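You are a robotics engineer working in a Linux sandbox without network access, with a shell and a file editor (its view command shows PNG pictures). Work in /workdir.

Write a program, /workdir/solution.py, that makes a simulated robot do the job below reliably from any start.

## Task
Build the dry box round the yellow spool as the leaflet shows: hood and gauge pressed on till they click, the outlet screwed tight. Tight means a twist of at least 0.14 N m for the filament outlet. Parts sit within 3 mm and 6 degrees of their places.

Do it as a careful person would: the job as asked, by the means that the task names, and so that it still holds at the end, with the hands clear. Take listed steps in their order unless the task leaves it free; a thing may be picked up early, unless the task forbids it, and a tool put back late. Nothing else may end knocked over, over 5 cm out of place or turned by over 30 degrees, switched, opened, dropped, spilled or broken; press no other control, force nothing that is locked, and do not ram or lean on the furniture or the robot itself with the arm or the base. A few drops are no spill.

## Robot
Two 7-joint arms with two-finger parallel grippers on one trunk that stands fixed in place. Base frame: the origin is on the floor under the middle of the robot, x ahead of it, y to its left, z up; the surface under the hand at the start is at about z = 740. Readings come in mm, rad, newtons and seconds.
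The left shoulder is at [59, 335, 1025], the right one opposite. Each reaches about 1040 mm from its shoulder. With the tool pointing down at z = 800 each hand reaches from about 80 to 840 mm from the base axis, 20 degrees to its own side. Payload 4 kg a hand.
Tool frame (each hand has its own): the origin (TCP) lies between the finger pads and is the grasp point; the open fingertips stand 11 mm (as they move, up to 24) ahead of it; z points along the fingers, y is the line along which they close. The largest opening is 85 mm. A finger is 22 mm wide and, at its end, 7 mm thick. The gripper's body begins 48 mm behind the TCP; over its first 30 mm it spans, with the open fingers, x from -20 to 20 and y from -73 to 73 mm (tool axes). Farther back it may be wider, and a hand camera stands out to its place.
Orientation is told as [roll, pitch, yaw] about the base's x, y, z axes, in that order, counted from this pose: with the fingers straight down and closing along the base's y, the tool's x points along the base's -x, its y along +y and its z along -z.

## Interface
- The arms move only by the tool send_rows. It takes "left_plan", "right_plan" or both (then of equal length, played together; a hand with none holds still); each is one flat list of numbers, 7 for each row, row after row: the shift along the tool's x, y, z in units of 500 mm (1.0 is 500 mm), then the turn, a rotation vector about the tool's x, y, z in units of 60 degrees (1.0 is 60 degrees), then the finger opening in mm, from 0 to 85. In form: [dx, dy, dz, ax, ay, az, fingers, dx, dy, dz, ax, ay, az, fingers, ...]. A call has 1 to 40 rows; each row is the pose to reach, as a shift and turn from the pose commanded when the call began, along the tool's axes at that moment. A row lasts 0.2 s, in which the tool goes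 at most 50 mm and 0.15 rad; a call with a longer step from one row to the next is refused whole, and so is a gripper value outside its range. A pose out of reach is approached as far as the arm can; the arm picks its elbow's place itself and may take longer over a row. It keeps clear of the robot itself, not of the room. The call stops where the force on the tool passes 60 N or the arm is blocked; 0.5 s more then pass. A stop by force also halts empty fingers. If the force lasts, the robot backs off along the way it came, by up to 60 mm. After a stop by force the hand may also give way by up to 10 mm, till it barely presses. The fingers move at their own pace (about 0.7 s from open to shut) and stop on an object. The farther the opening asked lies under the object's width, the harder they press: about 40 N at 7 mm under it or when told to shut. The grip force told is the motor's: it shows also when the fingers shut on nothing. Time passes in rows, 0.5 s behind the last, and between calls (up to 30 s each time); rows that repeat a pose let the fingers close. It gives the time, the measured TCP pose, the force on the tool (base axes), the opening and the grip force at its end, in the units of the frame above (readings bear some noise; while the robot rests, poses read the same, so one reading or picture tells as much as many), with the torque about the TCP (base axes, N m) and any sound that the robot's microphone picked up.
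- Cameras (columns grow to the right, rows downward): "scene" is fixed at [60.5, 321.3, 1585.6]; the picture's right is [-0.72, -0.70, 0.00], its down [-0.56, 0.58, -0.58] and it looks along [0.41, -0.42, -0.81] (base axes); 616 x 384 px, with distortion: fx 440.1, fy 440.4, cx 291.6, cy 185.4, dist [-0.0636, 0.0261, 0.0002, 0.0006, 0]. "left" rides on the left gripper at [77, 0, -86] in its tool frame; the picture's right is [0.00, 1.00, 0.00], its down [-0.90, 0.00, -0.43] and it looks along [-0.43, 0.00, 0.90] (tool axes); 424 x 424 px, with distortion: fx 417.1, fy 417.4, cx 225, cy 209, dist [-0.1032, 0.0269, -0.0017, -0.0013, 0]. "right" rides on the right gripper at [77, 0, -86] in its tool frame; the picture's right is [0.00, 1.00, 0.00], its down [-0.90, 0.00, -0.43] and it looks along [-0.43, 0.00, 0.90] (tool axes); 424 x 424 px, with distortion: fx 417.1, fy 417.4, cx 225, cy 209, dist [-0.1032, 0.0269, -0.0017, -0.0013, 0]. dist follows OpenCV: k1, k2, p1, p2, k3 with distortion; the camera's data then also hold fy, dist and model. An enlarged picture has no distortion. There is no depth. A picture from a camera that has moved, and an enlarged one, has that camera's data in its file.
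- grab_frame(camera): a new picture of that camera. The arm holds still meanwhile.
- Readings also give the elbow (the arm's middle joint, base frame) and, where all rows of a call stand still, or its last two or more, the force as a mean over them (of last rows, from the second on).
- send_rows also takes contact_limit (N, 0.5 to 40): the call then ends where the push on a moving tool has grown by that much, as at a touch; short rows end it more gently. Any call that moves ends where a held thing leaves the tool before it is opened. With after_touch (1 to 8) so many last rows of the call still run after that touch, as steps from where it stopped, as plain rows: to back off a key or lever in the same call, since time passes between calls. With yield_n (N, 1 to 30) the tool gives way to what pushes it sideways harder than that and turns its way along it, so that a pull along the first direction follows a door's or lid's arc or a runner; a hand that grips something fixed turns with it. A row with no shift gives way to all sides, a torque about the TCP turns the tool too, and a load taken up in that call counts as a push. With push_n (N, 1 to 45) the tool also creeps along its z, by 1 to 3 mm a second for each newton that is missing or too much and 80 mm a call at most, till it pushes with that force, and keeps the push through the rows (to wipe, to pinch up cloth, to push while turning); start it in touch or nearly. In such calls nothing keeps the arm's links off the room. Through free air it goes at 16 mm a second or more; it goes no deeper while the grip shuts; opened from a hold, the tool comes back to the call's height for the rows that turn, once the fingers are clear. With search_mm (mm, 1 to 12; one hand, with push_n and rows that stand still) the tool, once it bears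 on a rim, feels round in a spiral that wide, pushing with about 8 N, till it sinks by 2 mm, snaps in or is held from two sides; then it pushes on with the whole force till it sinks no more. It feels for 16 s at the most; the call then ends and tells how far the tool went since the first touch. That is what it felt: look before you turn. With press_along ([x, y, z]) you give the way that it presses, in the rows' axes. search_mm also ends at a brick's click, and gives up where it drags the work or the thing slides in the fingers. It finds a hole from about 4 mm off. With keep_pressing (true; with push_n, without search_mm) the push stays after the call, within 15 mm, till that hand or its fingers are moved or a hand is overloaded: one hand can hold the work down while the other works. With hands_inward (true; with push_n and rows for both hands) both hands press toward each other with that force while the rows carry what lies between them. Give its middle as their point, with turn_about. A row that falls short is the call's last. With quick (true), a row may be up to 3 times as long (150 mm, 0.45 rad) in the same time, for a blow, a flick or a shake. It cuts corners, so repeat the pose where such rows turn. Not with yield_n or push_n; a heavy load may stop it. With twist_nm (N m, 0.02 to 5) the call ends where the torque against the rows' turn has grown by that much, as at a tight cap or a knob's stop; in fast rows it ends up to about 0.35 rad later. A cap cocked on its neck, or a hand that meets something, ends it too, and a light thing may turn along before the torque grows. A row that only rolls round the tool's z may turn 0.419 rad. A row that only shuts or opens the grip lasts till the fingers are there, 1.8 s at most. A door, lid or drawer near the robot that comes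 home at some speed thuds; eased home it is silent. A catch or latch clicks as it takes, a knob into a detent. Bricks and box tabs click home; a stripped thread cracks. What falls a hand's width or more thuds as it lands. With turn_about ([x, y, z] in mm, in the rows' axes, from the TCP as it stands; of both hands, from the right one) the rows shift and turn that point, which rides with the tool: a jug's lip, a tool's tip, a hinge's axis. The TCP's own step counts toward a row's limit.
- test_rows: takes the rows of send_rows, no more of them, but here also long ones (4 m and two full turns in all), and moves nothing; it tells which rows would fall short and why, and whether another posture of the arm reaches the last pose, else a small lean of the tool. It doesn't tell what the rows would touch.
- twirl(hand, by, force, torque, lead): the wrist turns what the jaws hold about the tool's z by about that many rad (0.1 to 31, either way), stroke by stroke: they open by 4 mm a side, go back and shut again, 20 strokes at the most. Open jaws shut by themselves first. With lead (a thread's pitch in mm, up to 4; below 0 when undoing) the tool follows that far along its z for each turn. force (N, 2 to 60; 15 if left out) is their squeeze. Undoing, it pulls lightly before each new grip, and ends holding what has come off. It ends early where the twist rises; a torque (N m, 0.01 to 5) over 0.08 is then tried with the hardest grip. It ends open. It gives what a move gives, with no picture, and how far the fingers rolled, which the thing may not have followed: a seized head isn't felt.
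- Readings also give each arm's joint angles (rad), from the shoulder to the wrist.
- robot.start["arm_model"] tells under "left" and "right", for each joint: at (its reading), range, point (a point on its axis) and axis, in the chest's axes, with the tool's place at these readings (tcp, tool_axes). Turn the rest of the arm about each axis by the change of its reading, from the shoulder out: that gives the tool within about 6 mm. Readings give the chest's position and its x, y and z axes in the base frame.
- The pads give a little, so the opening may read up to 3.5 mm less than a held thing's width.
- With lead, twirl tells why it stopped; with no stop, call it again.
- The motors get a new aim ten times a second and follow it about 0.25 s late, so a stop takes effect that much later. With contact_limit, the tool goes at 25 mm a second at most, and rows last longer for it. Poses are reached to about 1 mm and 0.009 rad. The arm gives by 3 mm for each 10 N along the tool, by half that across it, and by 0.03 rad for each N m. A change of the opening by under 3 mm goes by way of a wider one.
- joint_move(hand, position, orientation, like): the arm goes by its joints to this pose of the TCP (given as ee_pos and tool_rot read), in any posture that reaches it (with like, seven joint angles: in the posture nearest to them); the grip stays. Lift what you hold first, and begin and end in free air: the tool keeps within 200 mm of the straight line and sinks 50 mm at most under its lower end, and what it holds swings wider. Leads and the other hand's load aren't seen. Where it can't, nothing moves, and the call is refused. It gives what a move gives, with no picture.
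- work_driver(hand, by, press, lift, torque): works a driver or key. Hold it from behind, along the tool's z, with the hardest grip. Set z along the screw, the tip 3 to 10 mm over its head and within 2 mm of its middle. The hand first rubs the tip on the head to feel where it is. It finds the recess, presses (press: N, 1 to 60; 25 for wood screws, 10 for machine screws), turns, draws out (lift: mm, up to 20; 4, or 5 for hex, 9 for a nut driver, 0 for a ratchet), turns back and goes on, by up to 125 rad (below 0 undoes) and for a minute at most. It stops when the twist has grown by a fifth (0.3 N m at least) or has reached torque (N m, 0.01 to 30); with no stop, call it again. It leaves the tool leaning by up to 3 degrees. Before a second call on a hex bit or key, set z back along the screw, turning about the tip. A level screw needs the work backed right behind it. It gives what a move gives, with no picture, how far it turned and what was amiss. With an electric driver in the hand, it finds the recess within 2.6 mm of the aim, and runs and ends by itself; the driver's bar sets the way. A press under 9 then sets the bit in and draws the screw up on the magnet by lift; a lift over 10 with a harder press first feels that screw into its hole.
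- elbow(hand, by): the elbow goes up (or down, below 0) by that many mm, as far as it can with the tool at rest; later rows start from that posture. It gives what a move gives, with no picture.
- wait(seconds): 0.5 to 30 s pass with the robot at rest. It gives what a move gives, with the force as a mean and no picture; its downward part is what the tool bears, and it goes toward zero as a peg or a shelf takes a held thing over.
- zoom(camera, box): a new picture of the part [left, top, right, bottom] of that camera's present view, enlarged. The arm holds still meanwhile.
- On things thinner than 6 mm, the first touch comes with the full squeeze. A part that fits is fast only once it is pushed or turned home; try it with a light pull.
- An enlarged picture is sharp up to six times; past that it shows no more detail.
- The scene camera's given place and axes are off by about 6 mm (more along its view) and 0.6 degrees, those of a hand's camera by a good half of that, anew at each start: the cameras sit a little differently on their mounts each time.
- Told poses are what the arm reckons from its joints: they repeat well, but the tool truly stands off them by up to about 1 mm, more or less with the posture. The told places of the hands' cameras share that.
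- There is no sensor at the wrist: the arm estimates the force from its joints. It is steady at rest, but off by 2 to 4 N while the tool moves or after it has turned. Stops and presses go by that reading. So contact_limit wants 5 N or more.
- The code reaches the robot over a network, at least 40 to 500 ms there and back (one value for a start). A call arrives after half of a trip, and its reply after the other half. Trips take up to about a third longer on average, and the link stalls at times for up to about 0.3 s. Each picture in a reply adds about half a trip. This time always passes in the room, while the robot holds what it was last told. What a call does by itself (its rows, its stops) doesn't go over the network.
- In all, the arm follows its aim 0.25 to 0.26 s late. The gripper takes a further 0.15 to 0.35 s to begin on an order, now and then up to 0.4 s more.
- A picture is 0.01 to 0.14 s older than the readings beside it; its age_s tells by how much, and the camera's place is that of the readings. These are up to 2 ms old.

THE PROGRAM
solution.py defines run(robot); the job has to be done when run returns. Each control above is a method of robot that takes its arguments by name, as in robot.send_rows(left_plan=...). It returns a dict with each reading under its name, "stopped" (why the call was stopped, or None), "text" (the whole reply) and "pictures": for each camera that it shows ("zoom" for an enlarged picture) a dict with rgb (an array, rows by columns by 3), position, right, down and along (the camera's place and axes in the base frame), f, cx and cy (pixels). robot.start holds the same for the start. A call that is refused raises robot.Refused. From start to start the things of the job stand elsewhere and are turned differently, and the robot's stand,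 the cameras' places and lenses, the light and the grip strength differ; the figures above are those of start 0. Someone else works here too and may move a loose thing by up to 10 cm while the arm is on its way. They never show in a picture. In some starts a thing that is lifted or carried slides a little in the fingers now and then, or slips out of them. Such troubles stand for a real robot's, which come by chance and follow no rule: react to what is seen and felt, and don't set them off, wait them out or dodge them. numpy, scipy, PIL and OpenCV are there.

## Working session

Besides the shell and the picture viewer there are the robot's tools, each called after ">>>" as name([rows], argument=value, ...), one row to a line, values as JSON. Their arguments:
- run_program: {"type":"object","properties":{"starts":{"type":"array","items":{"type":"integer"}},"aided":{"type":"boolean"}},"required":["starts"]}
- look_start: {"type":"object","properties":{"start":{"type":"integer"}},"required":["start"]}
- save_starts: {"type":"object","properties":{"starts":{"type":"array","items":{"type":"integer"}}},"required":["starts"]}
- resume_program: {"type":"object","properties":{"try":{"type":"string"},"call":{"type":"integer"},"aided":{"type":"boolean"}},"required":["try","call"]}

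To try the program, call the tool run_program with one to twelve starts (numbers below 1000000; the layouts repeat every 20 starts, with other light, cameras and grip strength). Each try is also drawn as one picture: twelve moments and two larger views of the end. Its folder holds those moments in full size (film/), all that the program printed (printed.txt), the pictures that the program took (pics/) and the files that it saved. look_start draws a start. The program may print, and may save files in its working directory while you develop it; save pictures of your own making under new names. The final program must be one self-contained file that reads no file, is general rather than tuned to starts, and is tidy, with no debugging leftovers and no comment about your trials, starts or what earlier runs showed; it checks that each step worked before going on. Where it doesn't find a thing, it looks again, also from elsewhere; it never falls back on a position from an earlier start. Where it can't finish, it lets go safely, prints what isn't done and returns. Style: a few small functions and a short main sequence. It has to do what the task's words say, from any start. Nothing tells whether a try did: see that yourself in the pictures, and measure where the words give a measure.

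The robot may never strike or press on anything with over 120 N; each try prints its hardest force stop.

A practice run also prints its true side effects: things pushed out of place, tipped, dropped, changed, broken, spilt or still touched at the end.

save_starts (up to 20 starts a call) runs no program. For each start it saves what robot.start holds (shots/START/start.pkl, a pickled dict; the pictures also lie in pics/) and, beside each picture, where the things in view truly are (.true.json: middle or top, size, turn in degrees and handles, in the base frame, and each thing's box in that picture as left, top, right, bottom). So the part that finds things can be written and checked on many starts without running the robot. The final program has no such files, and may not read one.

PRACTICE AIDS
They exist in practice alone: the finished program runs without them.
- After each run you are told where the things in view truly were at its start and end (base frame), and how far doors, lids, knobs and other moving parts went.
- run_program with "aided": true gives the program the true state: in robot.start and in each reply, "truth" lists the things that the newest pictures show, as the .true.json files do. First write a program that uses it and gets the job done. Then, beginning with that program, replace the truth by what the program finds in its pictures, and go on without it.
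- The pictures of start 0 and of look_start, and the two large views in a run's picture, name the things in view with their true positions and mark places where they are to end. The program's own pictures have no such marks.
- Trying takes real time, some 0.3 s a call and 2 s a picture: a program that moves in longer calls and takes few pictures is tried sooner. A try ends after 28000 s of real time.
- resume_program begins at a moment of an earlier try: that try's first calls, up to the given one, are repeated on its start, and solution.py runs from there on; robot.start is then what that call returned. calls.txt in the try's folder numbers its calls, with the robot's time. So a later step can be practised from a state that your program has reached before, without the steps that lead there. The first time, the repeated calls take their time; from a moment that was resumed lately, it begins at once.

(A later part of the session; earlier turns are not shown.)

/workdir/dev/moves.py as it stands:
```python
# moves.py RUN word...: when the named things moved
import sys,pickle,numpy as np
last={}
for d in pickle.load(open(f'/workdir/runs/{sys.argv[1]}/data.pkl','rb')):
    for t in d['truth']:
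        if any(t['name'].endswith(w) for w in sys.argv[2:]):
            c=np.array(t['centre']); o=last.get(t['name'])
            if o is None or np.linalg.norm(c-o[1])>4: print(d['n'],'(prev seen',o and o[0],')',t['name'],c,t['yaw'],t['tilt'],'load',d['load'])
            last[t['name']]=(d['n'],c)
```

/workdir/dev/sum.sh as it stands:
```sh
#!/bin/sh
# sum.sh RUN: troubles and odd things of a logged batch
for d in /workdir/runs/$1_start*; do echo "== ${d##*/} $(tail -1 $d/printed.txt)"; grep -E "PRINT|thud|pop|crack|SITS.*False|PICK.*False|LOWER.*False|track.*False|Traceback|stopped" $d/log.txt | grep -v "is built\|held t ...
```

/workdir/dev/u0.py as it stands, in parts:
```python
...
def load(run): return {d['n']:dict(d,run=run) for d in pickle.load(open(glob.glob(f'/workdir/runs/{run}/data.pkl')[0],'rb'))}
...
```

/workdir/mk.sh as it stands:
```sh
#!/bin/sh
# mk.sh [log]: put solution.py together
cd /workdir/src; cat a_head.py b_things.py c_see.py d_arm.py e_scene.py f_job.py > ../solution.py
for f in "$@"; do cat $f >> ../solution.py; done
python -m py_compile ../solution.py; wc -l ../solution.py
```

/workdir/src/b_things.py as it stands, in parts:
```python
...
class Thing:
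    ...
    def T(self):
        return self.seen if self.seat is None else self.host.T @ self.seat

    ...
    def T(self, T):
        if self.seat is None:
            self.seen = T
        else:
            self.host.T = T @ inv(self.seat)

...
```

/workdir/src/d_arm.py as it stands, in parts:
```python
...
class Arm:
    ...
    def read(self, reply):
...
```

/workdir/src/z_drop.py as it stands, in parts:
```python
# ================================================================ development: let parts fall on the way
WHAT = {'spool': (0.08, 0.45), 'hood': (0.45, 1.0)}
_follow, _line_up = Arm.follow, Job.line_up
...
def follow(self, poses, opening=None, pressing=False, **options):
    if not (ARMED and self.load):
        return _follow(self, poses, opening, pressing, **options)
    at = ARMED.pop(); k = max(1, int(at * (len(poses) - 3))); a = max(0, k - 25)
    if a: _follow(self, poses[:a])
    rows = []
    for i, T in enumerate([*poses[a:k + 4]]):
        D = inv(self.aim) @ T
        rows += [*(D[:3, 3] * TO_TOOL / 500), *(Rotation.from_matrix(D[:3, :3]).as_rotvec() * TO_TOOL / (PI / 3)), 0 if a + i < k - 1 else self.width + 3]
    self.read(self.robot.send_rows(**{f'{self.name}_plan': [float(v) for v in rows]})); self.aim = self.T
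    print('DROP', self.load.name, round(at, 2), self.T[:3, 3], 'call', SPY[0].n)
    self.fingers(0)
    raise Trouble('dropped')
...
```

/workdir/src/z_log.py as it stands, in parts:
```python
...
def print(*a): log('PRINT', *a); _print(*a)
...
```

>>> run_program(starts=[154,155,156,157,158,159,160,161,162,163,164,168], aided=true)

```text
start 154: the program ran to its end; ended at 615 s after 288 calls; force stops 0; side effects: none; picture: runs/064_start154/film.png
truly, at the start (base frame, mm): dry box base middle [488.0, 109.0, 760.0], turned 26.0 degrees; spool roller middle [332.0, 149.0, 753.0], turned -92.0 degrees; spool roller middle [330.0, 306.0, 753.0], turned -55.0 degrees; desiccant pod middle [357.0, -187.0, 749.0], turned -103.0 degrees; small filament spool middle [469.0, 266.0, 817.0], turned 1.0 degrees; dry box hood middle [498.0, -174.0, 840.0], turned 2.0 degrees; humidity gauge middle [559.0, -16.0, 749.0], turned 48.0 degrees; filament outlet middle [438.0, -290.0, 754.0], turned -118.0 degrees; spool chock middle [469.0, 266.0, 753.0], turned 1.0 degrees; outlet stand middle [325.0, 20.0, 747.0], turned -90.0 degrees
truly, at the end (base frame, mm): dry box base middle [488.0, 108.0, 760.0], turned 25.0 degrees; spool roller middle [449.0, 90.0, 774.0], turned -155.0 degrees; spool roller middle [526.0, 126.0, 774.0], turned 25.0 degrees; desiccant pod middle [488.0, 107.0, 759.0], turned -3.0 degrees; small filament spool middle [488.0, 107.0, 842.0], turned 25.0 degrees; dry box hood middle [488.0, 108.0, 850.0], turned -155.0 degrees; humidity gauge middle [533.0, 129.0, 931.0], turned 58.0 degrees; filament outlet middle [439.0, 85.0, 936.0], turned -161.0 degrees; green plug middle [361.0, -570.0, 746.0], turned 0.0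 degrees; green plug middle [309.0, -570.0, 746.0], turned 0.0 degrees; red plug middle [325.0, -426.0, 746.0], turned 90.0 degrees; stepper driver unit middle [460.0, -665.0, 757.0], turned -90.0 degrees; red motor lead middle [449.0, -400.0, 743.0]; red plug middle [325.0, -374.0, 746.0], turned 90.0 degrees; green motor lead middle [335.0, -694.0, 743.0]; motor test rig middle [560.0, -665.0, 776.0], turned -90.0 degrees
The dry box is built.
real 823 pics 73

start 155: the program ran to its end; ended at 633 s after 300 calls; force stops 0; side effects: none; picture: runs/064_start155/film.png
truly, at the start (base frame, mm): dry box base middle [537.0, 40.0, 760.0], turned 112.0 degrees; spool roller middle [356.0, 100.0, 753.0], turned -58.0 degrees; spool roller middle [399.0, 280.0, 753.0], turned -102.0 degrees; desiccant pod middle [504.0, -132.0, 749.0], turned -75.0 degrees; small filament spool middle [518.0, 247.0, 817.0], turned -49.0 degrees; dry box hood middle [619.0, -237.0, 840.0], turned 18.0 degrees; humidity gauge middle [354.0, -202.0, 749.0], turned 137.0 degrees; filament outlet middle [574.0, -97.0, 754.0], turned 65.0 degrees; outlet stand middle [375.0, -30.0, 747.0], turned -90.0 degrees; spool chock middle [518.0, 247.0, 753.0], turned -49.0 degrees
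truly, at the end (base frame, mm): dry box base middle [537.0, 40.0, 760.0], turned 112.0 degrees; spool roller middle [553.0, 1.0, 774.0], turned -68.0 degrees; spool roller middle [522.0, 79.0, 774.0], turned 112.0 degrees; desiccant pod middle [538.0, 40.0, 759.0], turned -55.0 degrees; small filament spool middle [537.0, 40.0, 842.0], turned -68.0 degrees; dry box hood middle [537.0, 40.0, 850.0], turned 113.0 degrees; humidity gauge middle [556.0, -6.0, 931.0], turned 142.0 degrees; filament outlet middle [517.0, 90.0, 936.0], turned -10.0 degrees; red plug middle [375.0, -476.0, 746.0], turned 90.0 degrees; red plug middle [375.0, -424.0, 746.0], turned 90.0 degrees; green plug middle [359.0, -619.0, 746.0], turned 0.0 degrees; green plug middle [411.0, -619.0, 746.0], turned 0.0 degrees; red motor lead middle [499.0, -450.0, 743.0]; stepper driver unit middle [510.0, -715.0, 757.0], turned -90.0 degrees; green motor lead middle [385.0, -744.0, 743.0]
The dry box is built.
real 880 pics 72

start 156: the program ran to its end; ended at 639 s after 281 calls; force stops 0; side effects: none; picture: runs/064_start156/film.png
truly, at the start (base frame, mm): dry box base middle [419.0, 11.0, 760.0], turned 94.0 degrees; spool roller middle [308.0, 105.0, 753.0], turned -61.0 degrees; spool roller middle [375.0, 176.0, 753.0], turned -92.0 degrees; desiccant pod middle [275.0, -4.0, 749.0], turned -97.0 degrees; small filament spool middle [544.0, 128.0, 817.0], turned -53.0 degrees; dry box hood middle [425.0, -327.0, 840.0], turned -87.0 degrees; humidity gauge middle [367.0, -157.0, 749.0], turned -109.0 degrees; filament outlet middle [240.0, -166.0, 754.0], turned 44.0 degrees; spool chock middle [544.0, 128.0, 753.0], turned -53.0 degrees; outlet stand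 middle [275.0, -80.0, 747.0], turned -90.0 degrees; dry box leaflet middle [771.0, -2.0, 873.0], turned -91.0 degrees; red motor lead middle [399.0, -500.0, 743.0]; red plug middle [275.0, -474.0, 746.0], turned 90.0 degrees; red plug middle [275.0, -526.0, 746.0], turned 90.0 degrees
truly, at the end (base frame, mm): dry box base middle [420.0, 11.0, 760.0], turned 93.0 degrees; spool roller middle [418.0, 53.0, 774.0], turned -87.0 degrees; small filament spool middle [420.0, 11.0, 842.0], turned -87.0 degrees; dry box hood middle [420.0, 11.0, 850.0], turned -87.0 degrees; filament outlet middle [423.0, -43.0, 936.0], turned 153.0 degrees; red motor lead middle [399.0, -500.0, 743.0]; red plug middle [275.0, -526.0, 746.0], turned 90.0 degrees; red plug middle [275.0, -474.0, 746.0], turned 90.0 degrees; green plug middle [311.0, -669.0, 746.0], turned 0.0 degrees; green plug middle [259.0, -669.0, 746.0], turned 0.0 degrees; stepper driver unit middle [410.0, -765.0, 757.0], turned -90.0 degrees; motor test rig middle [510.0, -765.0, 776.0], turned -90.0 degrees
The dry box is built.
real 808 pics 69

start 157: the program ran to its end; ended at 838 s after 369 calls; force stops 0; side effects: none; picture: runs/064_start157/film.png
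truly, at the start (base frame, mm): dry box base middle [666.0, -148.0, 760.0], turned -92.0 degrees; spool roller middle [388.0, 95.0, 753.0], turned -97.0 degrees; spool roller middle [355.0, 169.0, 753.0], turned -108.0 degrees; desiccant pod middle [367.0, -282.0, 749.0], turned -23.0 degrees; small filament spool middle [520.0, 187.0, 817.0], turned -5.0 degrees; dry box hood middle [522.0, -278.0, 840.0], turned -74.0 degrees; humidity gauge middle [544.0, -98.0, 749.0], turned -167.0 degrees; filament outlet middle [580.0, 37.0, 754.0], turned -153.0 degrees; spool chock middle [520.0, 187.0, 753.0], turned -5.0 degrees; outlet stand middle [375.0, -80.0, 747.0], turned -90.0 degrees; red plug middle [375.0, -474.0, 746.0], turned 90.0 degrees
truly, at the end (base frame, mm): dry box base middle [666.0, -148.0, 760.0], turned -92.0 degrees; spool roller middle [667.0, -106.0, 774.0], turned 88.0 degrees; spool roller middle [665.0, -191.0, 774.0], turned 88.0 degrees; desiccant pod middle [666.0, -148.0, 759.0], turned 67.0 degrees; small filament spool middle [666.0, -148.0, 841.0], turned -92.0 degrees; dry box hood middle [666.0, -148.0, 850.0], turned -92.0 degrees; humidity gauge middle [668.0, -98.0, 931.0], turned 178.0 degrees; filament outlet middle [664.0, -202.0, 936.0], turned -153.0 degrees; red plug middle [375.0, -526.0, 746.0], turned 90.0 degrees; red plug middle [375.0, -474.0, 746.0], turned 90.0 degrees; red motor lead middle [499.0, -500.0, 743.0]; green plug middle [359.0, -669.0, 746.0], turned 0.0 degrees; green plug middle [411.0, -669.0, 746.0], turned 0.0 degrees; stepper driver unit middle [510.0, -765.0, 757.0], turned -90.0 degrees
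Trouble with the pod: stopped in row 30 (right hand): the held thing left the tool
Trouble with the pod: stopped in row 9 (right hand): the held thing left the tool
Trouble with the pod: no hand can take it
Trouble with the roller: stopped in row 10 (right hand): the held thing left the tool
Trouble with the roller: stopped in row 16 (right hand): the held thing left the tool
The dry box is built.
real 1026 pics 95

start 158: the program ran to its end; ended at 673 s after 294 calls; force stops 0; side effects: none; picture: runs/064_start158/film.png
truly, at the start (base frame, mm): dry box base middle [469.0, 27.0, 760.0], turned 112.0 degrees; spool roller middle [341.0, 119.0, 753.0], turned -91.0 degrees; spool roller middle [346.0, 216.0, 753.0], turned -104.0 degrees; desiccant pod middle [303.0, 51.0, 749.0], turned 126.0 degrees; small filament spool middle [538.0, 198.0, 817.0], turned -31.0 degrees; dry box hood middle [382.0, -320.0, 840.0], turned -75.0 degrees; humidity gauge middle [353.0, -173.0, 749.0], turned 137.0 degrees; filament outlet middle [581.0, -30.0, 754.0], turned -165.0 degrees; spool chock middle [538.0, 198.0, 753.0], turned -31.0 degrees; dry box leaflet middle [750.0, -48.0, 873.0], turned -92.0 degrees; outlet stand middle [325.0, -80.0, 747.0], turned -90.0 degrees; red motor lead middle [449.0, -500.0, 743.0]
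truly, at the end (base frame, mm): dry box base middle [470.0, 27.0, 760.0], turned 111.0 degrees; spool roller middle [455.0, 66.0, 774.0], turned -69.0 degrees; spool roller middle [485.0, -13.0, 774.0], turned 111.0 degrees; desiccant pod middle [470.0, 27.0, 759.0], turned 97.0 degrees; small filament spool middle [471.0, 27.0, 841.0], turned -69.0 degrees; dry box hood middle [470.0, 27.0, 850.0], turned -69.0 degrees; humidity gauge middle [452.0, 73.0, 931.0], turned -147.0 degrees; filament outlet middle [489.0, -24.0, 936.0], turned -126.0 degrees; red plug middle [325.0, -526.0, 746.0], turned 90.0 degrees; red plug middle [325.0, -474.0, 746.0], turned 90.0 degrees; red motor lead middle [449.0, -500.0, 743.0]; green plug middle [361.0, -669.0, 746.0], turned 0.0 degrees; green plug middle [309.0, -669.0, 746.0], turned 0.0 degrees; stepper driver unit middle [460.0, -765.0, 757.0], turned -90.0 degrees
The dry box is built.
real 901 pics 81

start 159: the program ran to its end; ended at 596 s after 290 calls; force stops 0; side effects: none; picture: runs/064_start159/film.png
truly, at the start (base frame, mm): dry box base middle [560.0, -30.0, 760.0], turned -77.0 degrees; spool roller middle [269.0, 106.0, 753.0], turned -86.0 degrees; spool roller middle [287.0, 222.0, 753.0], turned -86.0 degrees; desiccant pod middle [267.0, -231.0, 749.0], turned -83.0 degrees; small filament spool middle [425.0, 141.0, 817.0], turned -31.0 degrees; dry box hood middle [398.0, -23.0, 840.0], turned -54.0 degrees; humidity gauge middle [398.0, -263.0, 749.0], turned -87.0 degrees; filament outlet middle [475.0, -193.0, 754.0], turned 14.0 degrees; spool chock middle [425.0, 141.0, 753.0], turned -31.0 degrees; dry box leaflet middle [741.0, 3.0, 873.0], turned -88.0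 degrees; outlet stand middle [275.0, -80.0, 747.0], turned -90.0 degrees
truly, at the end (base frame, mm): dry box base middle [560.0, -30.0, 760.0], turned -77.0 degrees; spool roller middle [552.0, 12.0, 774.0], turned 103.0 degrees; spool roller middle [570.0, -71.0, 774.0], turned 103.0 degrees; desiccant pod middle [561.0, -30.0, 759.0], turned 140.0 degrees; small filament spool middle [561.0, -30.0, 842.0], turned -77.0 degrees; dry box hood middle [560.0, -30.0, 850.0], turned -77.0 degrees; humidity gauge middle [549.0, 19.0, 931.0], turned -67.0 degrees; filament outlet middle [572.0, -83.0, 936.0], turned 62.0 degrees; red motor lead middle [399.0, -500.0, 743.0]; red plug middle [275.0, -526.0, 746.0], turned 90.0 degrees; red plug middle [275.0, -474.0, 746.0], turned 90.0 degrees; green plug middle [311.0, -669.0, 746.0], turned 0.0 degrees; green plug middle [259.0, -669.0, 746.0], turned 0.0 degrees; stepper driver unit middle [410.0, -765.0, 757.0], turned -90.0 degrees; motor test rig middle [510.0, -765.0, 776.0], turned -90.0 degrees
The dry box is built.
real 827 pics 77

start 160: the program ran to its end; ended at 669 s after 300 calls; force stops 0; side effects: none; picture: runs/064_start160/film.png
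truly, at the start (base frame, mm): dry box base middle [402.0, -61.0, 760.0], turned 29.0 degrees; spool roller middle [298.0, 64.0, 753.0], turned -63.0 degrees; spool roller middle [368.0, 143.0, 753.0], turned -86.0 degrees; desiccant pod middle [259.0, -204.0, 749.0], turned -137.0 degrees; small filament spool middle [482.0, 127.0, 817.0], turned -59.0 degrees; dry box hood middle [415.0, -293.0, 840.0], turned 109.0 degrees; humidity gauge middle [302.0, -310.0, 749.0], turned 146.0 degrees; filament outlet middle [271.0, -139.0, 754.0], turned -17.0 degrees; spool chock middle [482.0, 127.0, 753.0], turned -59.0 degrees; red motor lead middle [399.0, -500.0, 743.0]; outlet stand middle [275.0, -80.0, 747.0], turned -90.0 degrees; red plug middle [275.0, -474.0, 746.0], turned 90.0 degrees; dry box leaflet middle [733.0, 0.0, 873.0], turned -86.0 degrees; red plug middle [275.0, -526.0, 746.0], turned 90.0 degrees
truly, at the end (base frame, mm): dry box base middle [402.0, -62.0, 760.0], turned 28.0 degrees; spool roller middle [439.0, -41.0, 774.0], turned -152.0 degrees; spool roller middle [364.0, -82.0, 774.0], turned -152.0 degrees; desiccant pod middle [402.0, -63.0, 759.0], turned -90.0 degrees; small filament spool middle [401.0, -62.0, 842.0], turned -152.0 degrees; dry box hood middle [401.0, -62.0, 850.0], turned -151.0 degrees; humidity gauge middle [445.0, -38.0, 931.0], turned 176.0 degrees; filament outlet middle [354.0, -88.0, 936.0], turned 14.0 degrees; red motor lead middle [399.0, -500.0, 743.0]; red plug middle [275.0, -526.0, 746.0], turned 90.0 degrees; red plug middle [275.0, -474.0, 746.0], turned 90.0 degrees; green plug middle [311.0, -670.0, 746.0], turned 0.0 degrees; green plug middle [259.0, -670.0, 746.0], turned 0.0 degrees;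 stepper driver unit middle [410.0, -765.0, 757.0], turned -90.0 degrees; motor test rig middle [510.0, -765.0, 776.0], turned -90.0 degrees
The dry box is built.
real 887 pics 74

start 161: the program ran to its end; ended at 657 s after 283 calls; force stops 0; side effects: none; picture: runs/064_start161/film.png
truly, at the start (base frame, mm): dry box base middle [433.0, -3.0, 760.0], turned -98.0 degrees; spool roller middle [349.0, 153.0, 753.0], turned -79.0 degrees; spool roller middle [352.0, 285.0, 753.0], turned -95.0 degrees; desiccant pod middle [432.0, -282.0, 749.0], turned -86.0 degrees; small filament spool middle [590.0, 191.0, 817.0], turned -13.0 degrees; dry box hood middle [550.0, -147.0, 840.0], turned 93.0 degrees; humidity gauge middle [345.0, -260.0, 749.0], turned -96.0 degrees; filament outlet middle [335.0, 48.0, 754.0], turned 71.0 degrees; spool chock middle [590.0, 191.0, 753.0], turned -13.0 degrees; outlet stand middle [325.0, -30.0, 747.0], turned -90.0 degrees; dry box leaflet middle [813.0, -95.0, 873.0], turned -93.0 degrees
truly, at the end (base frame, mm): dry box base middle [433.0, -2.0, 760.0], turned -98.0 degrees; spool roller middle [428.0, -44.0, 774.0], turned 82.0 degrees; desiccant pod middle [434.0, -2.0, 759.0], turned -48.0 degrees; small filament spool middle [434.0, -2.0, 841.0], turned -98.0 degrees; dry box hood middle [433.0, -2.0, 850.0], turned 82.0 degrees; humidity gauge middle [426.0, -52.0, 931.0], turned -72.0 degrees; filament outlet middle [441.0, 51.0, 936.0], turned -172.0 degrees; red plug middle [325.0, -476.0, 746.0], turned 90.0 degrees; green plug middle [361.0, -620.0, 746.0], turned 0.0 degrees; red motor lead middle [449.0, -450.0, 743.0]; red plug middle [325.0, -424.0, 746.0], turned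 90.0 degrees; green plug middle [309.0, -620.0, 746.0], turned 0.0 degrees; stepper driver unit middle [460.0, -715.0, 757.0], turned -90.0 degrees; green motor lead middle [335.0, -744.0, 743.0]; motor test rig middle [560.0, -715.0, 776.0], turned -90.0 degrees
The dry box is built.
real 830 pics 72

start 162: the program ran to its end; ended at 716 s after 307 calls; force stops 0; side effects: none; picture: runs/064_start162/film.png
truly, at the start (base frame, mm): dry box base middle [519.0, -28.0, 760.0], turned -93.0 degrees; spool roller middle [365.0, 57.0, 753.0], turned -106.0 degrees; spool roller middle [524.0, 233.0, 753.0], turned -63.0 degrees; desiccant pod middle [669.0, -34.0, 749.0], turned -88.0 degrees; small filament spool middle [595.0, 139.0, 817.0], turned -18.0 degrees; dry box hood middle [514.0, -245.0, 840.0], turned -100.0 degrees; humidity gauge middle [410.0, -263.0, 749.0], turned -172.0 degrees; filament outlet middle [433.0, -17.0, 754.0], turned -174.0 degrees; spool chock middle [595.0, 139.0, 753.0], turned -18.0 degrees; outlet stand middle [375.0, -80.0, 747.0], turned -90.0 degrees
truly, at the end (base frame, mm): dry box base middle [519.0, -29.0, 760.0], turned -93.0 degrees; spool roller middle [522.0, 14.0, 774.0], turned -93.0 degrees; desiccant pod middle [519.0, -29.0, 759.0], turned -76.0 degrees; small filament spool middle [520.0, -29.0, 842.0], turned -93.0 degrees; dry box hood middle [519.0, -29.0, 850.0], turned -93.0 degrees; filament outlet middle [516.0, -83.0, 936.0], turned 161.0 degrees; red plug middle [375.0, -526.0, 746.0], turned 90.0 degrees; red plug middle [375.0, -474.0, 746.0], turned 90.0 degrees; red motor lead middle [499.0, -500.0, 743.0]; green plug middle [359.0, -669.0, 746.0], turned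 0.0 degrees; green plug middle [411.0, -669.0, 746.0], turned 0.0 degrees; stepper driver unit middle [510.0, -765.0, 757.0], turned -90.0 degrees
The dry box is built.
real 886 pics 74

start 163: the program ran to its end; ended at 632 s after 303 calls; force stops 0; side effects: none; picture: runs/064_start163/film.png
truly, at the start (base frame, mm): dry box base middle [605.0, -83.0, 760.0], turned -78.0 degrees; spool roller middle [357.0, 205.0, 753.0], turned -128.0 degrees; spool roller middle [454.0, 196.0, 753.0], turned -100.0 degrees; desiccant pod middle [501.0, 112.0, 749.0], turned 90.0 degrees; small filament spool middle [554.0, 290.0, 817.0], turned -6.0 degrees; dry box hood middle [484.0, -151.0, 840.0], turned 87.0 degrees; humidity gauge middle [363.0, -163.0, 749.0], turned -130.0 degrees; filament outlet middle [439.0, 316.0, 754.0], turned -119.0 degrees; spool chock middle [554.0, 290.0, 753.0], turned -6.0 degrees; outlet stand middle [375.0, 20.0, 747.0], turned -90.0 degrees; red motor lead middle [499.0, -400.0, 743.0]; dry box leaflet middle [828.0, -30.0, 873.0], turned -101.0 degrees; red plug middle [375.0, -374.0, 746.0], turned 90.0 degrees
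truly, at the end (base frame, mm): dry box base middle [605.0, -83.0, 760.0], turned -78.0 degrees; spool roller middle [597.0, -41.0, 774.0], turned -78.0 degrees; spool roller middle [614.0, -124.0, 774.0], turned -78.0 degrees; desiccant pod middle [606.0, -82.0, 759.0], turned -45.0 degrees; small filament spool middle [605.0, -83.0, 841.0], turned -78.0 degrees; dry box hood middle [605.0, -83.0, 850.0], turned 102.0 degrees; humidity gauge middle [615.0, -132.0, 931.0], turned -138.0 degrees; filament outlet middle [594.0, -30.0, 936.0], turned -134.0 degrees; green plug middle [359.0, -569.0, 746.0], turned 0.0 degrees; green plug middle [411.0, -569.0, 746.0], turned 0.0 degrees; red plug middle [375.0, -426.0, 746.0], turned 90.0 degrees; red plug middle [375.0, -374.0, 746.0], turned 90.0 degrees; stepper driver unit middle [510.0, -665.0, 757.0], turned -90.0 degrees; red motor lead middle [499.0, -400.0, 743.0]; green motor lead middle [385.0, -694.0, 743.0]; motor test rig middle [610.0, -665.0, 776.0], turned -90.0 degrees
Trouble with the hood: it slid in the fingers
The dry box is built.
real 828 pics 76

start 164: the program ran to its end; ended at 657 s after 335 calls; force stops 0; side effects: none; picture: runs/064_start164/film.png
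truly, at the start (base frame, mm): dry box base middle [551.0, 27.0, 760.0], turned 165.0 degrees; spool roller middle [342.0, 73.0, 753.0], turned -122.0 degrees; spool roller middle [320.0, 165.0, 753.0], turned -93.0 degrees; desiccant pod middle [377.0, -250.0, 749.0], turned 117.0 degrees; small filament spool middle [486.0, 197.0, 817.0], turned -11.0 degrees; dry box hood middle [539.0, -293.0, 840.0], turned -48.0 degrees; humidity gauge middle [308.0, -108.0, 749.0], turned 142.0 degrees; filament outlet middle [421.0, -102.0, 754.0], turned -47.0 degrees; spool chock middle [486.0, 197.0, 753.0], turned -11.0 degrees; outlet stand middle [325.0, -30.0, 747.0], turned -90.0 degrees; red motor lead middle [449.0, -450.0, 743.0]; dry box leaflet middle [808.0, -9.0, 873.0], turned -94.0 degrees; red plug middle [325.0, -424.0, 746.0], turned 90.0 degrees; red plug middle [325.0, -476.0, 746.0], turned 90.0 degrees
truly, at the end (base frame, mm): dry box base middle [550.0, 27.0, 760.0], turned 164.0 degrees; spool roller middle [510.0, 39.0, 774.0], turned 164.0 degrees; small filament spool middle [550.0, 27.0, 842.0], turned -16.0 degrees; dry box hood middle [550.0, 27.0, 850.0], turned 164.0 degrees; filament outlet middle [498.0, 42.0, 936.0], turned 50.0 degrees; red plug middle [325.0, -476.0, 746.0], turned 90.0 degrees; green plug middle [361.0, -620.0, 746.0], turned 0.0 degrees; red motor lead middle [449.0, -450.0, 743.0]; red plug middle [325.0, -424.0, 746.0], turned 90.0 degrees; green plug middle [309.0, -620.0, 746.0], turned 0.0 degrees; stepper driver unit middle [460.0, -715.0, 757.0], turned -90.0 degrees; green motor lead middle [335.0, -744.0, 743.0]; motor test rig middle [560.0, -715.0, 776.0], turned -90.0 degrees
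Trouble with the roller: the fingers missed it
Trouble with the hood: stopped in row 23 (right hand): the held thing left the tool
The dry box is built.
real 858 pics 86

start 168: the program ran to its end; ended at 589 s after 286 calls; force stops 0; side effects: none; picture: runs/064_start168/film.png
truly, at the start (base frame, mm): dry box base middle [588.0, 0.0, 760.0], turned -73.0 degrees; spool roller middle [413.0, 34.0, 753.0], turned -61.0 degrees; spool roller middle [499.0, 266.0, 753.0], turned -111.0 degrees; desiccant pod middle [466.0, -138.0, 749.0], turned 128.0 degrees; small filament spool middle [613.0, 246.0, 817.0], turned -48.0 degrees; dry box hood middle [637.0, -293.0, 840.0], turned 16.0 degrees; humidity gauge middle [611.0, -167.0, 749.0], turned 130.0 degrees; filament outlet middle [717.0, 139.0, 754.0], turned -129.0 degrees; outlet stand middle [425.0, -30.0, 747.0], turned -90.0 degrees; spool chock middle [613.0, 246.0, 753.0], turned -48.0 degrees; red plug middle [425.0, -424.0, 746.0], turned 90.0 degrees
truly, at the end (base frame, mm): dry box base middle [588.0, 0.0, 760.0], turned -74.0 degrees; spool roller middle [577.0, 41.0, 774.0], turned -74.0 degrees; spool roller middle [601.0, -41.0, 774.0], turned 106.0 degrees; small filament spool middle [589.0, 0.0, 842.0], turned -74.0 degrees; dry box hood middle [588.0, 0.0, 850.0], turned 106.0 degrees; filament outlet middle [573.0, 52.0, 936.0], turned -30.0 degrees; red plug middle [425.0, -476.0, 746.0], turned 90.0 degrees; green plug middle [409.0, -620.0, 746.0], turned 0.0 degrees; red plug middle [425.0, -424.0, 746.0], turned 90.0 degrees; green plug middle [461.0, -620.0, 746.0], turned 0.0 degrees; red motor lead middle [549.0, -450.0, 743.0]; green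 motor lead middle [435.0, -744.0, 743.0]; stepper driver unit middle [560.0, -715.0, 757.0], turned -90.0 degrees
The dry box is built.
real 779 pics 69
```

```bash
cd /workdir; dev/sum.sh 064 | grep -v "twist at the wrist" | cut -c1-150 | head -70; grep -h "hardest\|leant" runs/064*/log.txt | cut -c1-120 | sort | uniq | head
```

```text
== 064_start154 real 823 pics 73
== 064_start155 real 880 pics 72
 248  418.5        send_rows ['heard: pop'] [516.9, 90.2, 958.8]
== 064_start156 real 808 pics 69
== 064_start157 real 1026 pics 95
  57  105.9 PRINT Trouble with the pod: stopped in row 30 (right hand): the held thing left the tool
  71  135.7 PRINT Trouble with the pod: stopped in row 9 (right hand): the held thing left the tool
  78  153.7 PRINT Trouble with the pod: no hand can take it
 144  287.1 PRINT Trouble with the roller: stopped in row 10 (right hand): the held thing left the tool
 160  313.6 PRINT Trouble with the roller: stopped in row 16 (right hand): the held thing left the tool
 173  349.6 PICK roller left [563. -61. 766.] twist 2.02 lean 0.52 cost 220 False
== 064_start158 real 901 pics 81
== 064_start159 real 827 pics 77
== 064_start160 real 887 pics 74
 218  404.0   LOWER gauge False proud 4.5 F 4.32 lag [0.1 0.  1.9] stretch 585
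== 064_start161 real 830 pics 72
== 064_start162 real 886 pics 74
 227  438.3 PICK outlet left [428. -17. 773.] twist 0.71 lean 0.3 cost 155 False
== 064_start163 real 828 pics 76
 177  291.6 PRINT Trouble with the hood: it slid in the fingers
== 064_start164 real 858 pics 86
 110  158.1 PRINT Trouble with the roller: the fingers missed it
 191  283.0 PRINT Trouble with the hood: stopped in row 23 (right hand): the held thing left the tool
 224  348.7   LOWER hood False proud 9.3 F 2.79 lag [-0.5 -0.2  2.8] stretch 658
== 064_start168 real 779 pics 69
```

```bash
cd /workdir; awk '$1>=228' runs/064_start155/log.txt | cut -c1-170 | grep -v "twirl" | head -30; awk '$1>=240 && $1<=256' runs/064_start155/joints.txt | cut -c1-170; echo; awk '$1>=200 && $1<=240' runs/064_start160/log.txt | cut -c1-170; echo;  awk '$1>=205 && $1<=245' runs/064_start164/log.txt | cut -c1-170
```

```text
 229  384.1    examine outlet 0.99 [574 -97 754] yaw -2 tilt 0 ERR [-0.3  0.2  0. ]  truetilt 0
 229  384.1 PICK outlet right [574. -97. 772.] twist 0.59 lean 0.0 cost 186 True
 235  395.0    grip 0.85 [  0.4   0.  -31.9] lean [-0.  0.] w 25.5  [0.2 0.2 0.4]  truetilt 0
 238  407.4    grip 0.89 [  0.5   0.  -31.9] lean [-0. -0.] w 25.5  [-0.1  0.2 -0.1]  truetilt 0
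 239  407.4    track hood True 0.44 [538  40 850] yaw 113 tilt 0 ERR [-0.2  1.  -0. ] 0.8 truetilt 0
 241  409.1    grip 0.90 [  0.4   0.  -31.9] lean [ 0. -0.] w 25.5  [0.2 0.6 0.5]  truetilt 0
 248  418.5        send_rows ['heard: pop'] [516.9, 90.2, 958.8]
 251  422.6   LOWER outlet True proud -0.3 F 7.91 lag [0.2 0.  4.1] stretch 666
 288  609.8    track hood True 0.65 [537  40 850] yaw 113 tilt 0 ERR [0.3 0.1 0. ] 0.1 truetilt 0
 297  623.2        send_rows ['heard: snap'] [535.6, 43.1, 973.8]
 297  623.2   LOWER hood True proud -0.7 F 7.25 lag [ 0.1 -0.8  4.3] stretch 611
 299  626.1 PRINT The dry box is built.
240 send_ r [517  90 999] [0.0, 0.0, -0.39] q [0.59, 0.85, -0.46, 0.76, 0.34, 1.58, 1.86] w 25.5 F [1.6, 0.3, 1.8]
242 send_ r [516  90 969] [0.0, 0.0, -0.39] q [0.57, 0.86, -0.46, 0.85, 0.34, 1.49, 1.84] w 25.5 F [1.8, -3.0, 2.0]
243 send_ r [517  90 966] [0.0, 0.0, -0.39] q [0.57, 0.86, -0.46, 0.86, 0.34, 1.48, 1.84] w 25.5 F [1.6, -1.5, 2.1]
244 send_ r [517  90 964] [0.0, 0.0, -0.39] q [0.57, 0.86, -0.46, 0.86, 0.34, 1.48, 1.84] w 25.5 F [2.1, -1.0, 1.1]
245 send_ r [517  90 963] [0.0, 0.0, -0.39] q [0.57, 0.87, -0.46, 0.86, 0.34, 1.48, 1.84] w 25.5 F [1.7, -0.8, 0.9]
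246 send_ r [517  90 961] [0.0, 0.0, -0.39] q [0.57, 0.87, -0.46, 0.86, 0.34, 1.47, 1.84] w 25.5 F [1.8, -0.7, 0.6]
247 send_ r [517  90 960] [0.0, 0.0, -0.39] q [0.57, 0.87, -0.46, 0.87, 0.34, 1.47, 1.84] w 25.5 F [1.1, -0.9, 0.9]
248 send_ r [517  90 959] [0.0, 0.0, -0.39] q [0.57, 0.87, -0.46, 0.87, 0.34, 1.46, 1.83] w 25.5 F [-0.2, 0.1, 0.5]
249 send_ r [517  90 959] [0.0, -0.0, -0.39] q [0.57, 0.87, -0.46, 0.87, 0.35, 1.46, 1.83] w 25.5 F [0.6, -0.3, 3.7]
250 send_ r [517  90 959] [0.0, -0.0, -0.39] q [0.57, 0.87, -0.46, 0.87, 0.35, 1.46, 1.83] w 25.5 F [0.4, -0.6, 5.3]
251 send_ r [517  90 959] [0.0, -0.0, -0.39] q [0.57, 0.87, -0.46, 0.87, 0.35, 1.46, 1.83] w 25.5 F [0.0, -1.0, 8.1]
252 send_ r [517  90 959] [0.0, -0.0, -0.39] q [0.57, 0.87, -0.46, 0.87, 0.35, 1.46, 1.83] w 25.5 F [0.9, -0.4, 4.2]
253 send_ r [517  90 958] [0.0, -0.0, -0.38] q [0.57, 0.87, -0.46, 0.87, 0.35, 1.46, 1.84] w 36.4 F [2.1, -0.8, -0.1]
254 send_ r [518  90 962] [0.0, 0.0, -0.43] q [0.57, 0.87, -0.45, 0.86, 0.34, 1.48, 1.8] w 38.4 F [0.9, -2.5, 0.7]
255 twirl r [517  90 962] [-0.0, 0.0, -1.89] q [0.68, 0.83, -0.16, 0.87, 0.12, 1.45, 0.46] w 38.4 F [0.5, 0.4, 0.0]
256 send_ r [518  90 961] [-0.0, -0.0, -0.43] q [0.58, 0.87, -0.45, 0.85, 0.34, 1.48, 1.79] w 38.4 F [2.0, -1.8, -0.2]

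 200  369.4    examine gauge 0.96 [ 301 -309  749] yaw -1 tilt 0 ERR [-1.   0.5  0.5]  truetilt 0
 200  369.4 PICK gauge left [ 301. -309.  771.] twist 1.19 lean 0.0 cost 34 True
 205  377.9    grip 0.75 [  0.6  -0.  -32.8] lean [-0.  0.] w 44.9  [-0.1 -0.2 -0.7]  truetilt 0
 207  387.9    grip 0.71 [  0.6  -0.  -32.9] lean [0. 0.] w 44.9  [-0.5 -0.2 -1. ]  truetilt 0
 208  387.9    track hood True 0.56 [402 -62 850] yaw -151 tilt 0 ERR [-0.1 -0.6  0. ] -0.3 truetilt 0
 210  391.0    grip 0.72 [  0.7  -0.  -32.9] lean [-0.  0.] w 44.9  [ 0.4  0.2 -0.9]  truetilt 0
 218  404.0   LOWER gauge False proud 4.5 F 4.32 lag [0.1 0.  1.9] stretch 585
 221  407.2    grip 0.71 [  0.7  -0.  -32.9] lean [-0.  0.] w 44.9  [-0.2  0.3 -1.9]  truetilt 0
 222  407.2    track hood True 0.46 [402 -61 850] yaw -151 tilt 0 ERR [ 0.  -0.1 -0. ] -0.3 truetilt 0
 224  410.1    grip 0.74 [  0.7  -0.  -32.9] lean [-0.  0.] w 44.9  [ 0.7  0.5 -1.5]  truetilt 0
 236  429.5        send_rows ['heard: snap'] [445.5, -37.4, 953.2]
 236  429.5   LOWER gauge True proud -1.2 F 3.93 lag [-0.1  0.1  1.8] stretch 584

 206  318.1    examine hood 0.94 [ 571 -134  840] yaw -118 tilt 0 ERR [-0.2  0.2 -0. ] -0.5 truetilt 0
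 208  319.5    examine hood 0.95 [ 571 -134  840] yaw -119 tilt 0 ERR [ 0. -0. -0.] -0.5 truetilt 0
 208  319.5 PICK hood right [ 569. -138.  942.] twist 3.85 lean 0.0 cost 47 True
 213  326.4    grip 0.93 [  -3.3   -0.  -202.5] lean [-0.  -0.1] w 16.0  [ 0.3 -0.1  0. ] -0.5 truetilt 0
 215  331.8    grip 0.64 [  -2.8    0.  -214.7] lean [-0.  -0.1] w 16.0  [-2.2 -0.3 -0.9] -0.0 truetilt 6
 216  331.8    track base True 0.64 [551  27 760] yaw 165 tilt 0 ERR [-0.  0.  0.] -0.4 truetilt 0
 219  341.2    grip 0.74 [  -2.8    0.  -214.6] lean [-0.  -0.1] w 16.0  [-1.7 -0.8 -0.4] 0.4 truetilt 1
 224  348.7   LOWER hood False proud 9.3 F 2.79 lag [-0.5 -0.2  2.8] stretch 658
 227  354.5    grip 0.72 [  -2.8    0.  -214.6] lean [-0.  -0.1] w 16.0  [-1.8 -0.  -1.3] 0.4 truetilt 7
 228  354.5    track base True 0.63 [551  27 760] yaw 165 tilt 0 ERR [-0.1  0.  -0. ] -0.5 truetilt 0
 231  364.0    grip 0.76 [  -2.8    0.  -214.6] lean [-0.  -0.1] w 16.0  [-1.  -0.  -1.1] 0.4 truetilt 1
 240  377.3        send_rows ['heard: snap'] [547.3, 28.2, 963.8]
 240  377.3   LOWER hood True proud -0.8 F 4.15 lag [-0.6  0.3  2.4] stretch 653
```

```bash
cd /workdir; awk '$1>=170 && $1<=290' runs/059_start142/log.txt | grep -v "twirl" | cut -c1-175 | head -70; cd dev; python moves.py 059_start142 stand hood | head -40
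```

```text
 172  293.5    examine spool 0.80 [596 137 817] yaw 162 tilt 0 ERR [ 0.8 -0.7 -0. ] -0.4 truetilt 90
 174  295.3    examine spool 0.88 [596 138 817] yaw 162 tilt 0 ERR [ 0.8 -0.4 -0. ] -0.4 truetilt 90
 174  295.3 PICK spool left [596. 138. 875.] twist 3.17 lean 0.0 cost 2 True
 179  303.0    grip 0.54 [   0.5   -0.  -128.1] lean [-0. -0.] w 44.1  [-0.2  0.7  0.6] -0.6 truetilt 90
 181  311.3    grip 0.44 [   0.7    0.  -133. ] lean [-0.  0.] w 44.1  [-0.5 -0.4 -0.6] 0.3 truetilt 90
 182  311.3    track base True 0.64 [519 -30 760] yaw 87 tilt 0 ERR [-2.1 -0.2 -0. ] 0.0 truetilt 0
 184  315.6    grip 0.57 [   0.9    0.  -133. ] lean [-0.  0.] w 44.1  [-0.1 -0.2 -0. ] -0.1 truetilt 90
 196  333.4   LOWER spool True proud -1.0 F 4.41 lag [-0.   0.5  4.2] stretch 615
 201  339.8    track base True 0.24 [519 -30 760] yaw 87 tilt 0 ERR [-2.2 -0.2 -0. ] -0.1 truetilt 0
 202  339.8 SITS spool True 0.75 [ 0.4 -0.2 -0. ] [519 -30 842] yaw 87 tilt 0 ERR [ 0.1 -2.2 -0. ] -0.1 truetilt 90
 205  352.7    examine hood 0.91 [ 515 -245  840] yaw -100 tilt 0 ERR [ 0.5 -0.4  0. ] 0.2 truetilt 0
 207  354.2    examine hood 0.93 [ 514 -246  840] yaw -100 tilt 0 ERR [ 0.3 -0.6  0. ] 0.2 truetilt 0
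 207  354.2 PICK hood right [ 514. -250.  943.] twist 4.37 lean 0.0 cost 1 True
 212  361.2    grip 0.87 [  -4.6    0.  -202.2] lean [0.  0.1] w 15.9  [ 0.7  0.4 -0. ] 0.3 truetilt 0
 213  364.6        send_rows ['stopped in row 12 (right hand): the held thing left the tool; the commanded pose is now the measured one'] [525.6, -216.7, 1116.4]
 213  364.6 PRINT Trouble with the hood: stopped in row 12 (right hand): the held thing left the tool
 219  371.7    examine hood 0.28 [ 331 -287  779] yaw 149 tilt 90 ERR [  7.2 -34.2  -5.5] -89.9 truetilt 99
 223  387.4    examine hood 0.58 [ 323 -250  789] yaw -128 tilt 93 ERR [-1.1  3.   5.3] -6.6 truetilt 99
 226  401.3    examine hood 0.54 [ 320 -253  779] yaw -120 tilt 90 ERR [-3.7  0.2 -5.5] 0.7 truetilt 99
 231  436.8 SURVEY done
 234  453.2    examine hood 0.63 [ 321 -253  789] yaw -126 tilt 93 ERR [-2.7  0.2  5.3] -4.7 truetilt 99
 236  453.2    examine hood 0.47 [ 324 -254  779] yaw 60 tilt 90 ERR [ 0.2 -1.4 -5.5] 0.8 truetilt 99
 238  465.6    examine hood 0.64 [ 321 -253  789] yaw -126 tilt 93 ERR [-2.7  0.   5.3] -4.6 truetilt 99
 240  465.6    examine hood 0.49 [ 324 -254  779] yaw 60 tilt 90 ERR [ 0.2 -1.2 -5.5] 1.0 truetilt 99
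 240  465.6 PICK hood right [ 237. -207.  800.] twist 5.13 lean 0.38 cost 568 False
 241  478.9        send_rows ['right hand out of reach, approached as far as the arm can: row 11 (row 11: joint 4 at its end (1 is at the sho'] [214.5, -199.6, 898.1]
 241  478.9 PRINT Trouble with the hood: the right hand fell short
 246  493.6    examine hood 0.63 [ 320 -254  789] yaw -126 tilt 93 ERR [-4.  -0.8  5.3] -4.7 truetilt 99
 248  493.6    examine hood 0.54 [ 327 -259  779] yaw -124 tilt 90 ERR [ 2.8 -5.9 -5.5] -2.9 truetilt 99
 250  505.0    examine hood 0.62 [ 320 -253  789] yaw -126 tilt 93 ERR [-4.  -0.5  5.3] -4.7 truetilt 99
 252  505.0    examine hood 0.53 [ 327 -259  779] yaw -124 tilt 90 ERR [ 2.8 -5.8 -5.5] -2.8 truetilt 99
 252  505.0 PICK hood left [ 236. -207.  800.] twist 0.71 lean 0.38 cost 571 False
 258  527.2    grip 0.35 [182.8   2.  -89.7] lean [ -0.  -71.6] w 35.1  [ 4.6 -1.3  2.2] -4.5 truetilt 94
 265  537.4   LOWER hood False proud -9.4 F -0.04 lag [ 0.3 -0.1 -0.1] stretch 506
 269  542.8 PRINT Trouble with the hood: it slid in the fingers
 271  546.2    examine hood 0.64 [ 312 -252  789] yaw -126 tilt 93 ERR [-4.4 -1.   6.3] -4.7 truetilt 99
 273  546.2    examine hood 0.52 [ 314 -253  779] yaw -120 tilt 90 ERR [-1.6 -2.4 -4.5] 0.8 truetilt 99
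 275  558.5    examine hood 0.62 [ 312 -253  789] yaw -126 tilt 93 ERR [-4.  -1.7  6.3] -4.7 truetilt 99
 277  558.5    examine hood 0.50 [ 315 -254  779] yaw 60 tilt 90 ERR [-0.9 -3.  -4.5] 0.9 truetilt 99
 277  558.5 PICK hood left [ 228. -206.  800.] twist 0.72 lean 0.38 cost 595 False
 281  579.8 PRINT Trouble with the hood: the fingers missed it
 287  589.1    examine hood 0.67 [ 311 -251  794] yaw 52 tilt 95 ERR [-4.9  0.9 11. ] -6.8 truetilt 99
 289  589.1    examine hood 0.66 [ 311 -251  794] yaw 52 tilt 95 ERR [-4.9  0.9 11.1] -6.8 truetilt 99
8 (prev seen None ) dry box hood [ 514. -245.  840.] -100.0 0 load None
12 (prev seen None ) outlet stand [375. -80. 747.] -90.0 0 load None
212 (prev seen 207 ) dry box hood [ 514. -244.  856.] -100.0 0 load hood
219 (prev seen 212 ) dry box hood [ 324. -253.  784.] -121.0 99 load None
258 (prev seen 252 ) dry box hood [ 325. -253.  791.] -121.0 94 load hood
271 (prev seen 258 ) dry box hood [ 316. -251.  783.] -121.0 99 load None
307 (prev seen 301 ) dry box hood [ 318. -251.  790.] -121.0 94 load hood
311 (prev seen 307 ) dry box hood [332. 198. 858.] -29.0 4 load hood
311 (prev seen 307 ) outlet stand [315. -64. 747.] -73.0 0 load hood
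322 (prev seen 311 ) dry box hood [330. 194. 840.] -30.0 0 load None
332 (prev seen 327 ) dry box hood [330. 193. 856.] -30.0 0 load hood
334 (prev seen 332 ) dry box hood [ 522.   15. 1015.] -93.0 0 load hood
338 (prev seen 335 ) dry box hood [520. -29. 890.] -93.0 1 load hood
353 (prev seen 338 ) dry box hood [519. -28. 850.] -93.0 0 load None
```

```bash
cd /workdir/dev; cat > c5.py <<'E'
from u0 import *
for r in sorted(glob.glob('/workdir/runs/058_start*')+glob.glob('/workdir/runs/059_start*')+glob.glob('/workdir/runs/064_start*')):
    D=load(os.path.basename(r)); d=next(D[k] for k in sorted(D) if D[k]['load'])
    st=[T for n,T,s in d['things'] if n=='stand']; tr=[t['centre'] for k in sorted(D) for t in D[k]['truth'] if t['name']=='outlet stand']
    print(os.path.basename(r)[9:], 'none' if not st else np.round(norm(st[0][:2,3]-tr[0][:2])), end='; ')
E
python c5.py; awk '$1>=300 && $1<=325' ../runs/059_start142/log.txt | cut -c1-170;  awk '$1>=300 && $1<=312' ../runs/059_start142/joints.txt | cut -c1-170
```

```text
114 2.0; 118 2.0; 132 2.0; 133 2.0; 134 2.0; 135 2.0; 136 3.0; 137 2.0; 138 2.0; 139 2.0; 140 2.0; 148 2.0; 141 24.0; 142 3.0; 143 252.0; 144 1.0; 145 1.0; 146 3.0; 147 2.0; 149 2.0; 150 1.0; 151 3.0; 152 2.0; 153 3.0; 154 1.0; 155 1.0; 156 1.0; 157 2.0; 158 1.0; 159 1.0; 160 2.0; 161 2.0; 162 2.0; 163 3.0; 164 2.0; 168 3.0;  301  635.0    examine hood 0.53 [ 314 -254  779] yaw 60 tilt 90 ERR [-1.6 -2.1 -4.5] 1.3 truetilt 99
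 301  635.0 PICK hood left [ 233. -205.  794.] twist 0.74 lean 0.32 cost 498 False
 308  661.3    grip 0.25 [180.3  -2.  -76.7] lean [ -0.  -71.6] w 36.3  [-0.3 -4.9  5.2] 1.6 truetilt 94
 312  672.9    grip 0.18 [180.3  -2.  -76.7] lean [ -0.  -71.6] w 36.0  [ 2.3 -8.8 19.8] -0.7 truetilt 4
 316  678.1   LOWER hood False proud 5.6 F 22.37 lag [-2.8 -0.5  5.2] stretch 468
 322  688.7    examine hood 0.89 [330 193 840] yaw -30 tilt 0 ERR [ 0.2 -0.5  0. ] -0.3 truetilt 0
 325  702.6    examine hood 0.91 [330 194 840] yaw -30 tilt 0 ERR [0.2 0.1 0. ] -0.3 truetilt 0
302 send_ l [ 213 -195  856] [0.0, -0.32, -0.52] q [1.25, 0.66, -0.26, 1.66, 0.64, 0.74, 1.75] w 85.2 F [2.1, -2.1, 0.0]
303 send_ l [ 226 -202  818] [0.0, -0.32, -0.52] q [1.25, 0.74, -0.23, 1.66, 0.68, 0.66, 1.72] w 52.5 F [-0.7, -0.9, 1.5]
304 send_ l [ 232 -205  794] [-0.0, -0.32, -0.52] q [1.26, 0.78, -0.2, 1.67, 0.72, 0.61, 1.69] w 52.5 F [2.1, 1.2, 0.0]
305 send_ l [ 232 -205  795] [-0.01, -0.32, -0.52] q [1.26, 0.78, -0.2, 1.67, 0.72, 0.61, 1.69] w 36.3 F [0.8, 2.2, 0.3]
306 send_ l [ 232 -205  810] [-0.0, -0.32, -0.52] q [1.25, 0.75, -0.22, 1.66, 0.7, 0.64, 1.71] w 36.3 F [0.2, 1.9, -3.0]
308 send_ l [ 232 -205  810] [-0.0, -0.32, -0.52] q [1.25, 0.75, -0.22, 1.66, 0.7, 0.64, 1.71] w 36.3 F [0.2, 1.4, -3.2]
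309 send_ l [356 225 957] [0.0, 1.25, 1.05] q [-0.89, 1.06, -0.97, 1.77, -0.24, 1.35, 2.16] w 36.0 F [5.1, -2.3, -0.1]
310 send_ l [356 225 957] [0.01, 1.25, 1.06] q [-0.89, 1.06, -0.97, 1.77, -0.24, 1.36, 2.15] w 36.0 F [4.9, -1.7, -1.1]
312 send_ l [356 225 957] [0.01, 1.25, 1.06] q [-0.89, 1.06, -0.97, 1.77, -0.24, 1.36, 2.15] w 36.0 F [4.8, -1.4, -1.5]
```

```bash
cd /workdir; python - <<'E'
s=open('src/z_drop.py').read()
s=s.replace("WHAT = {'spool': (0.08, 0.45), 'hood': (0.45, 1.0)}","WHAT = {'hood': (0.02, 1.0)}")
s=s.replace("k = max(1, int(at * (len(poses) - 3)));","k0 = next(i for i, T in enumerate(poses) if T[2, 3] > 1060 or self.load.name != 'hood'); k = max(1, k0 + int(at * (len(poses) - 3 - k0)));")
open('src/z_drop.py','w').write(s)
E
./mk.sh z_log.py z_drop.py
```

```text
1443 ../solution.py
```

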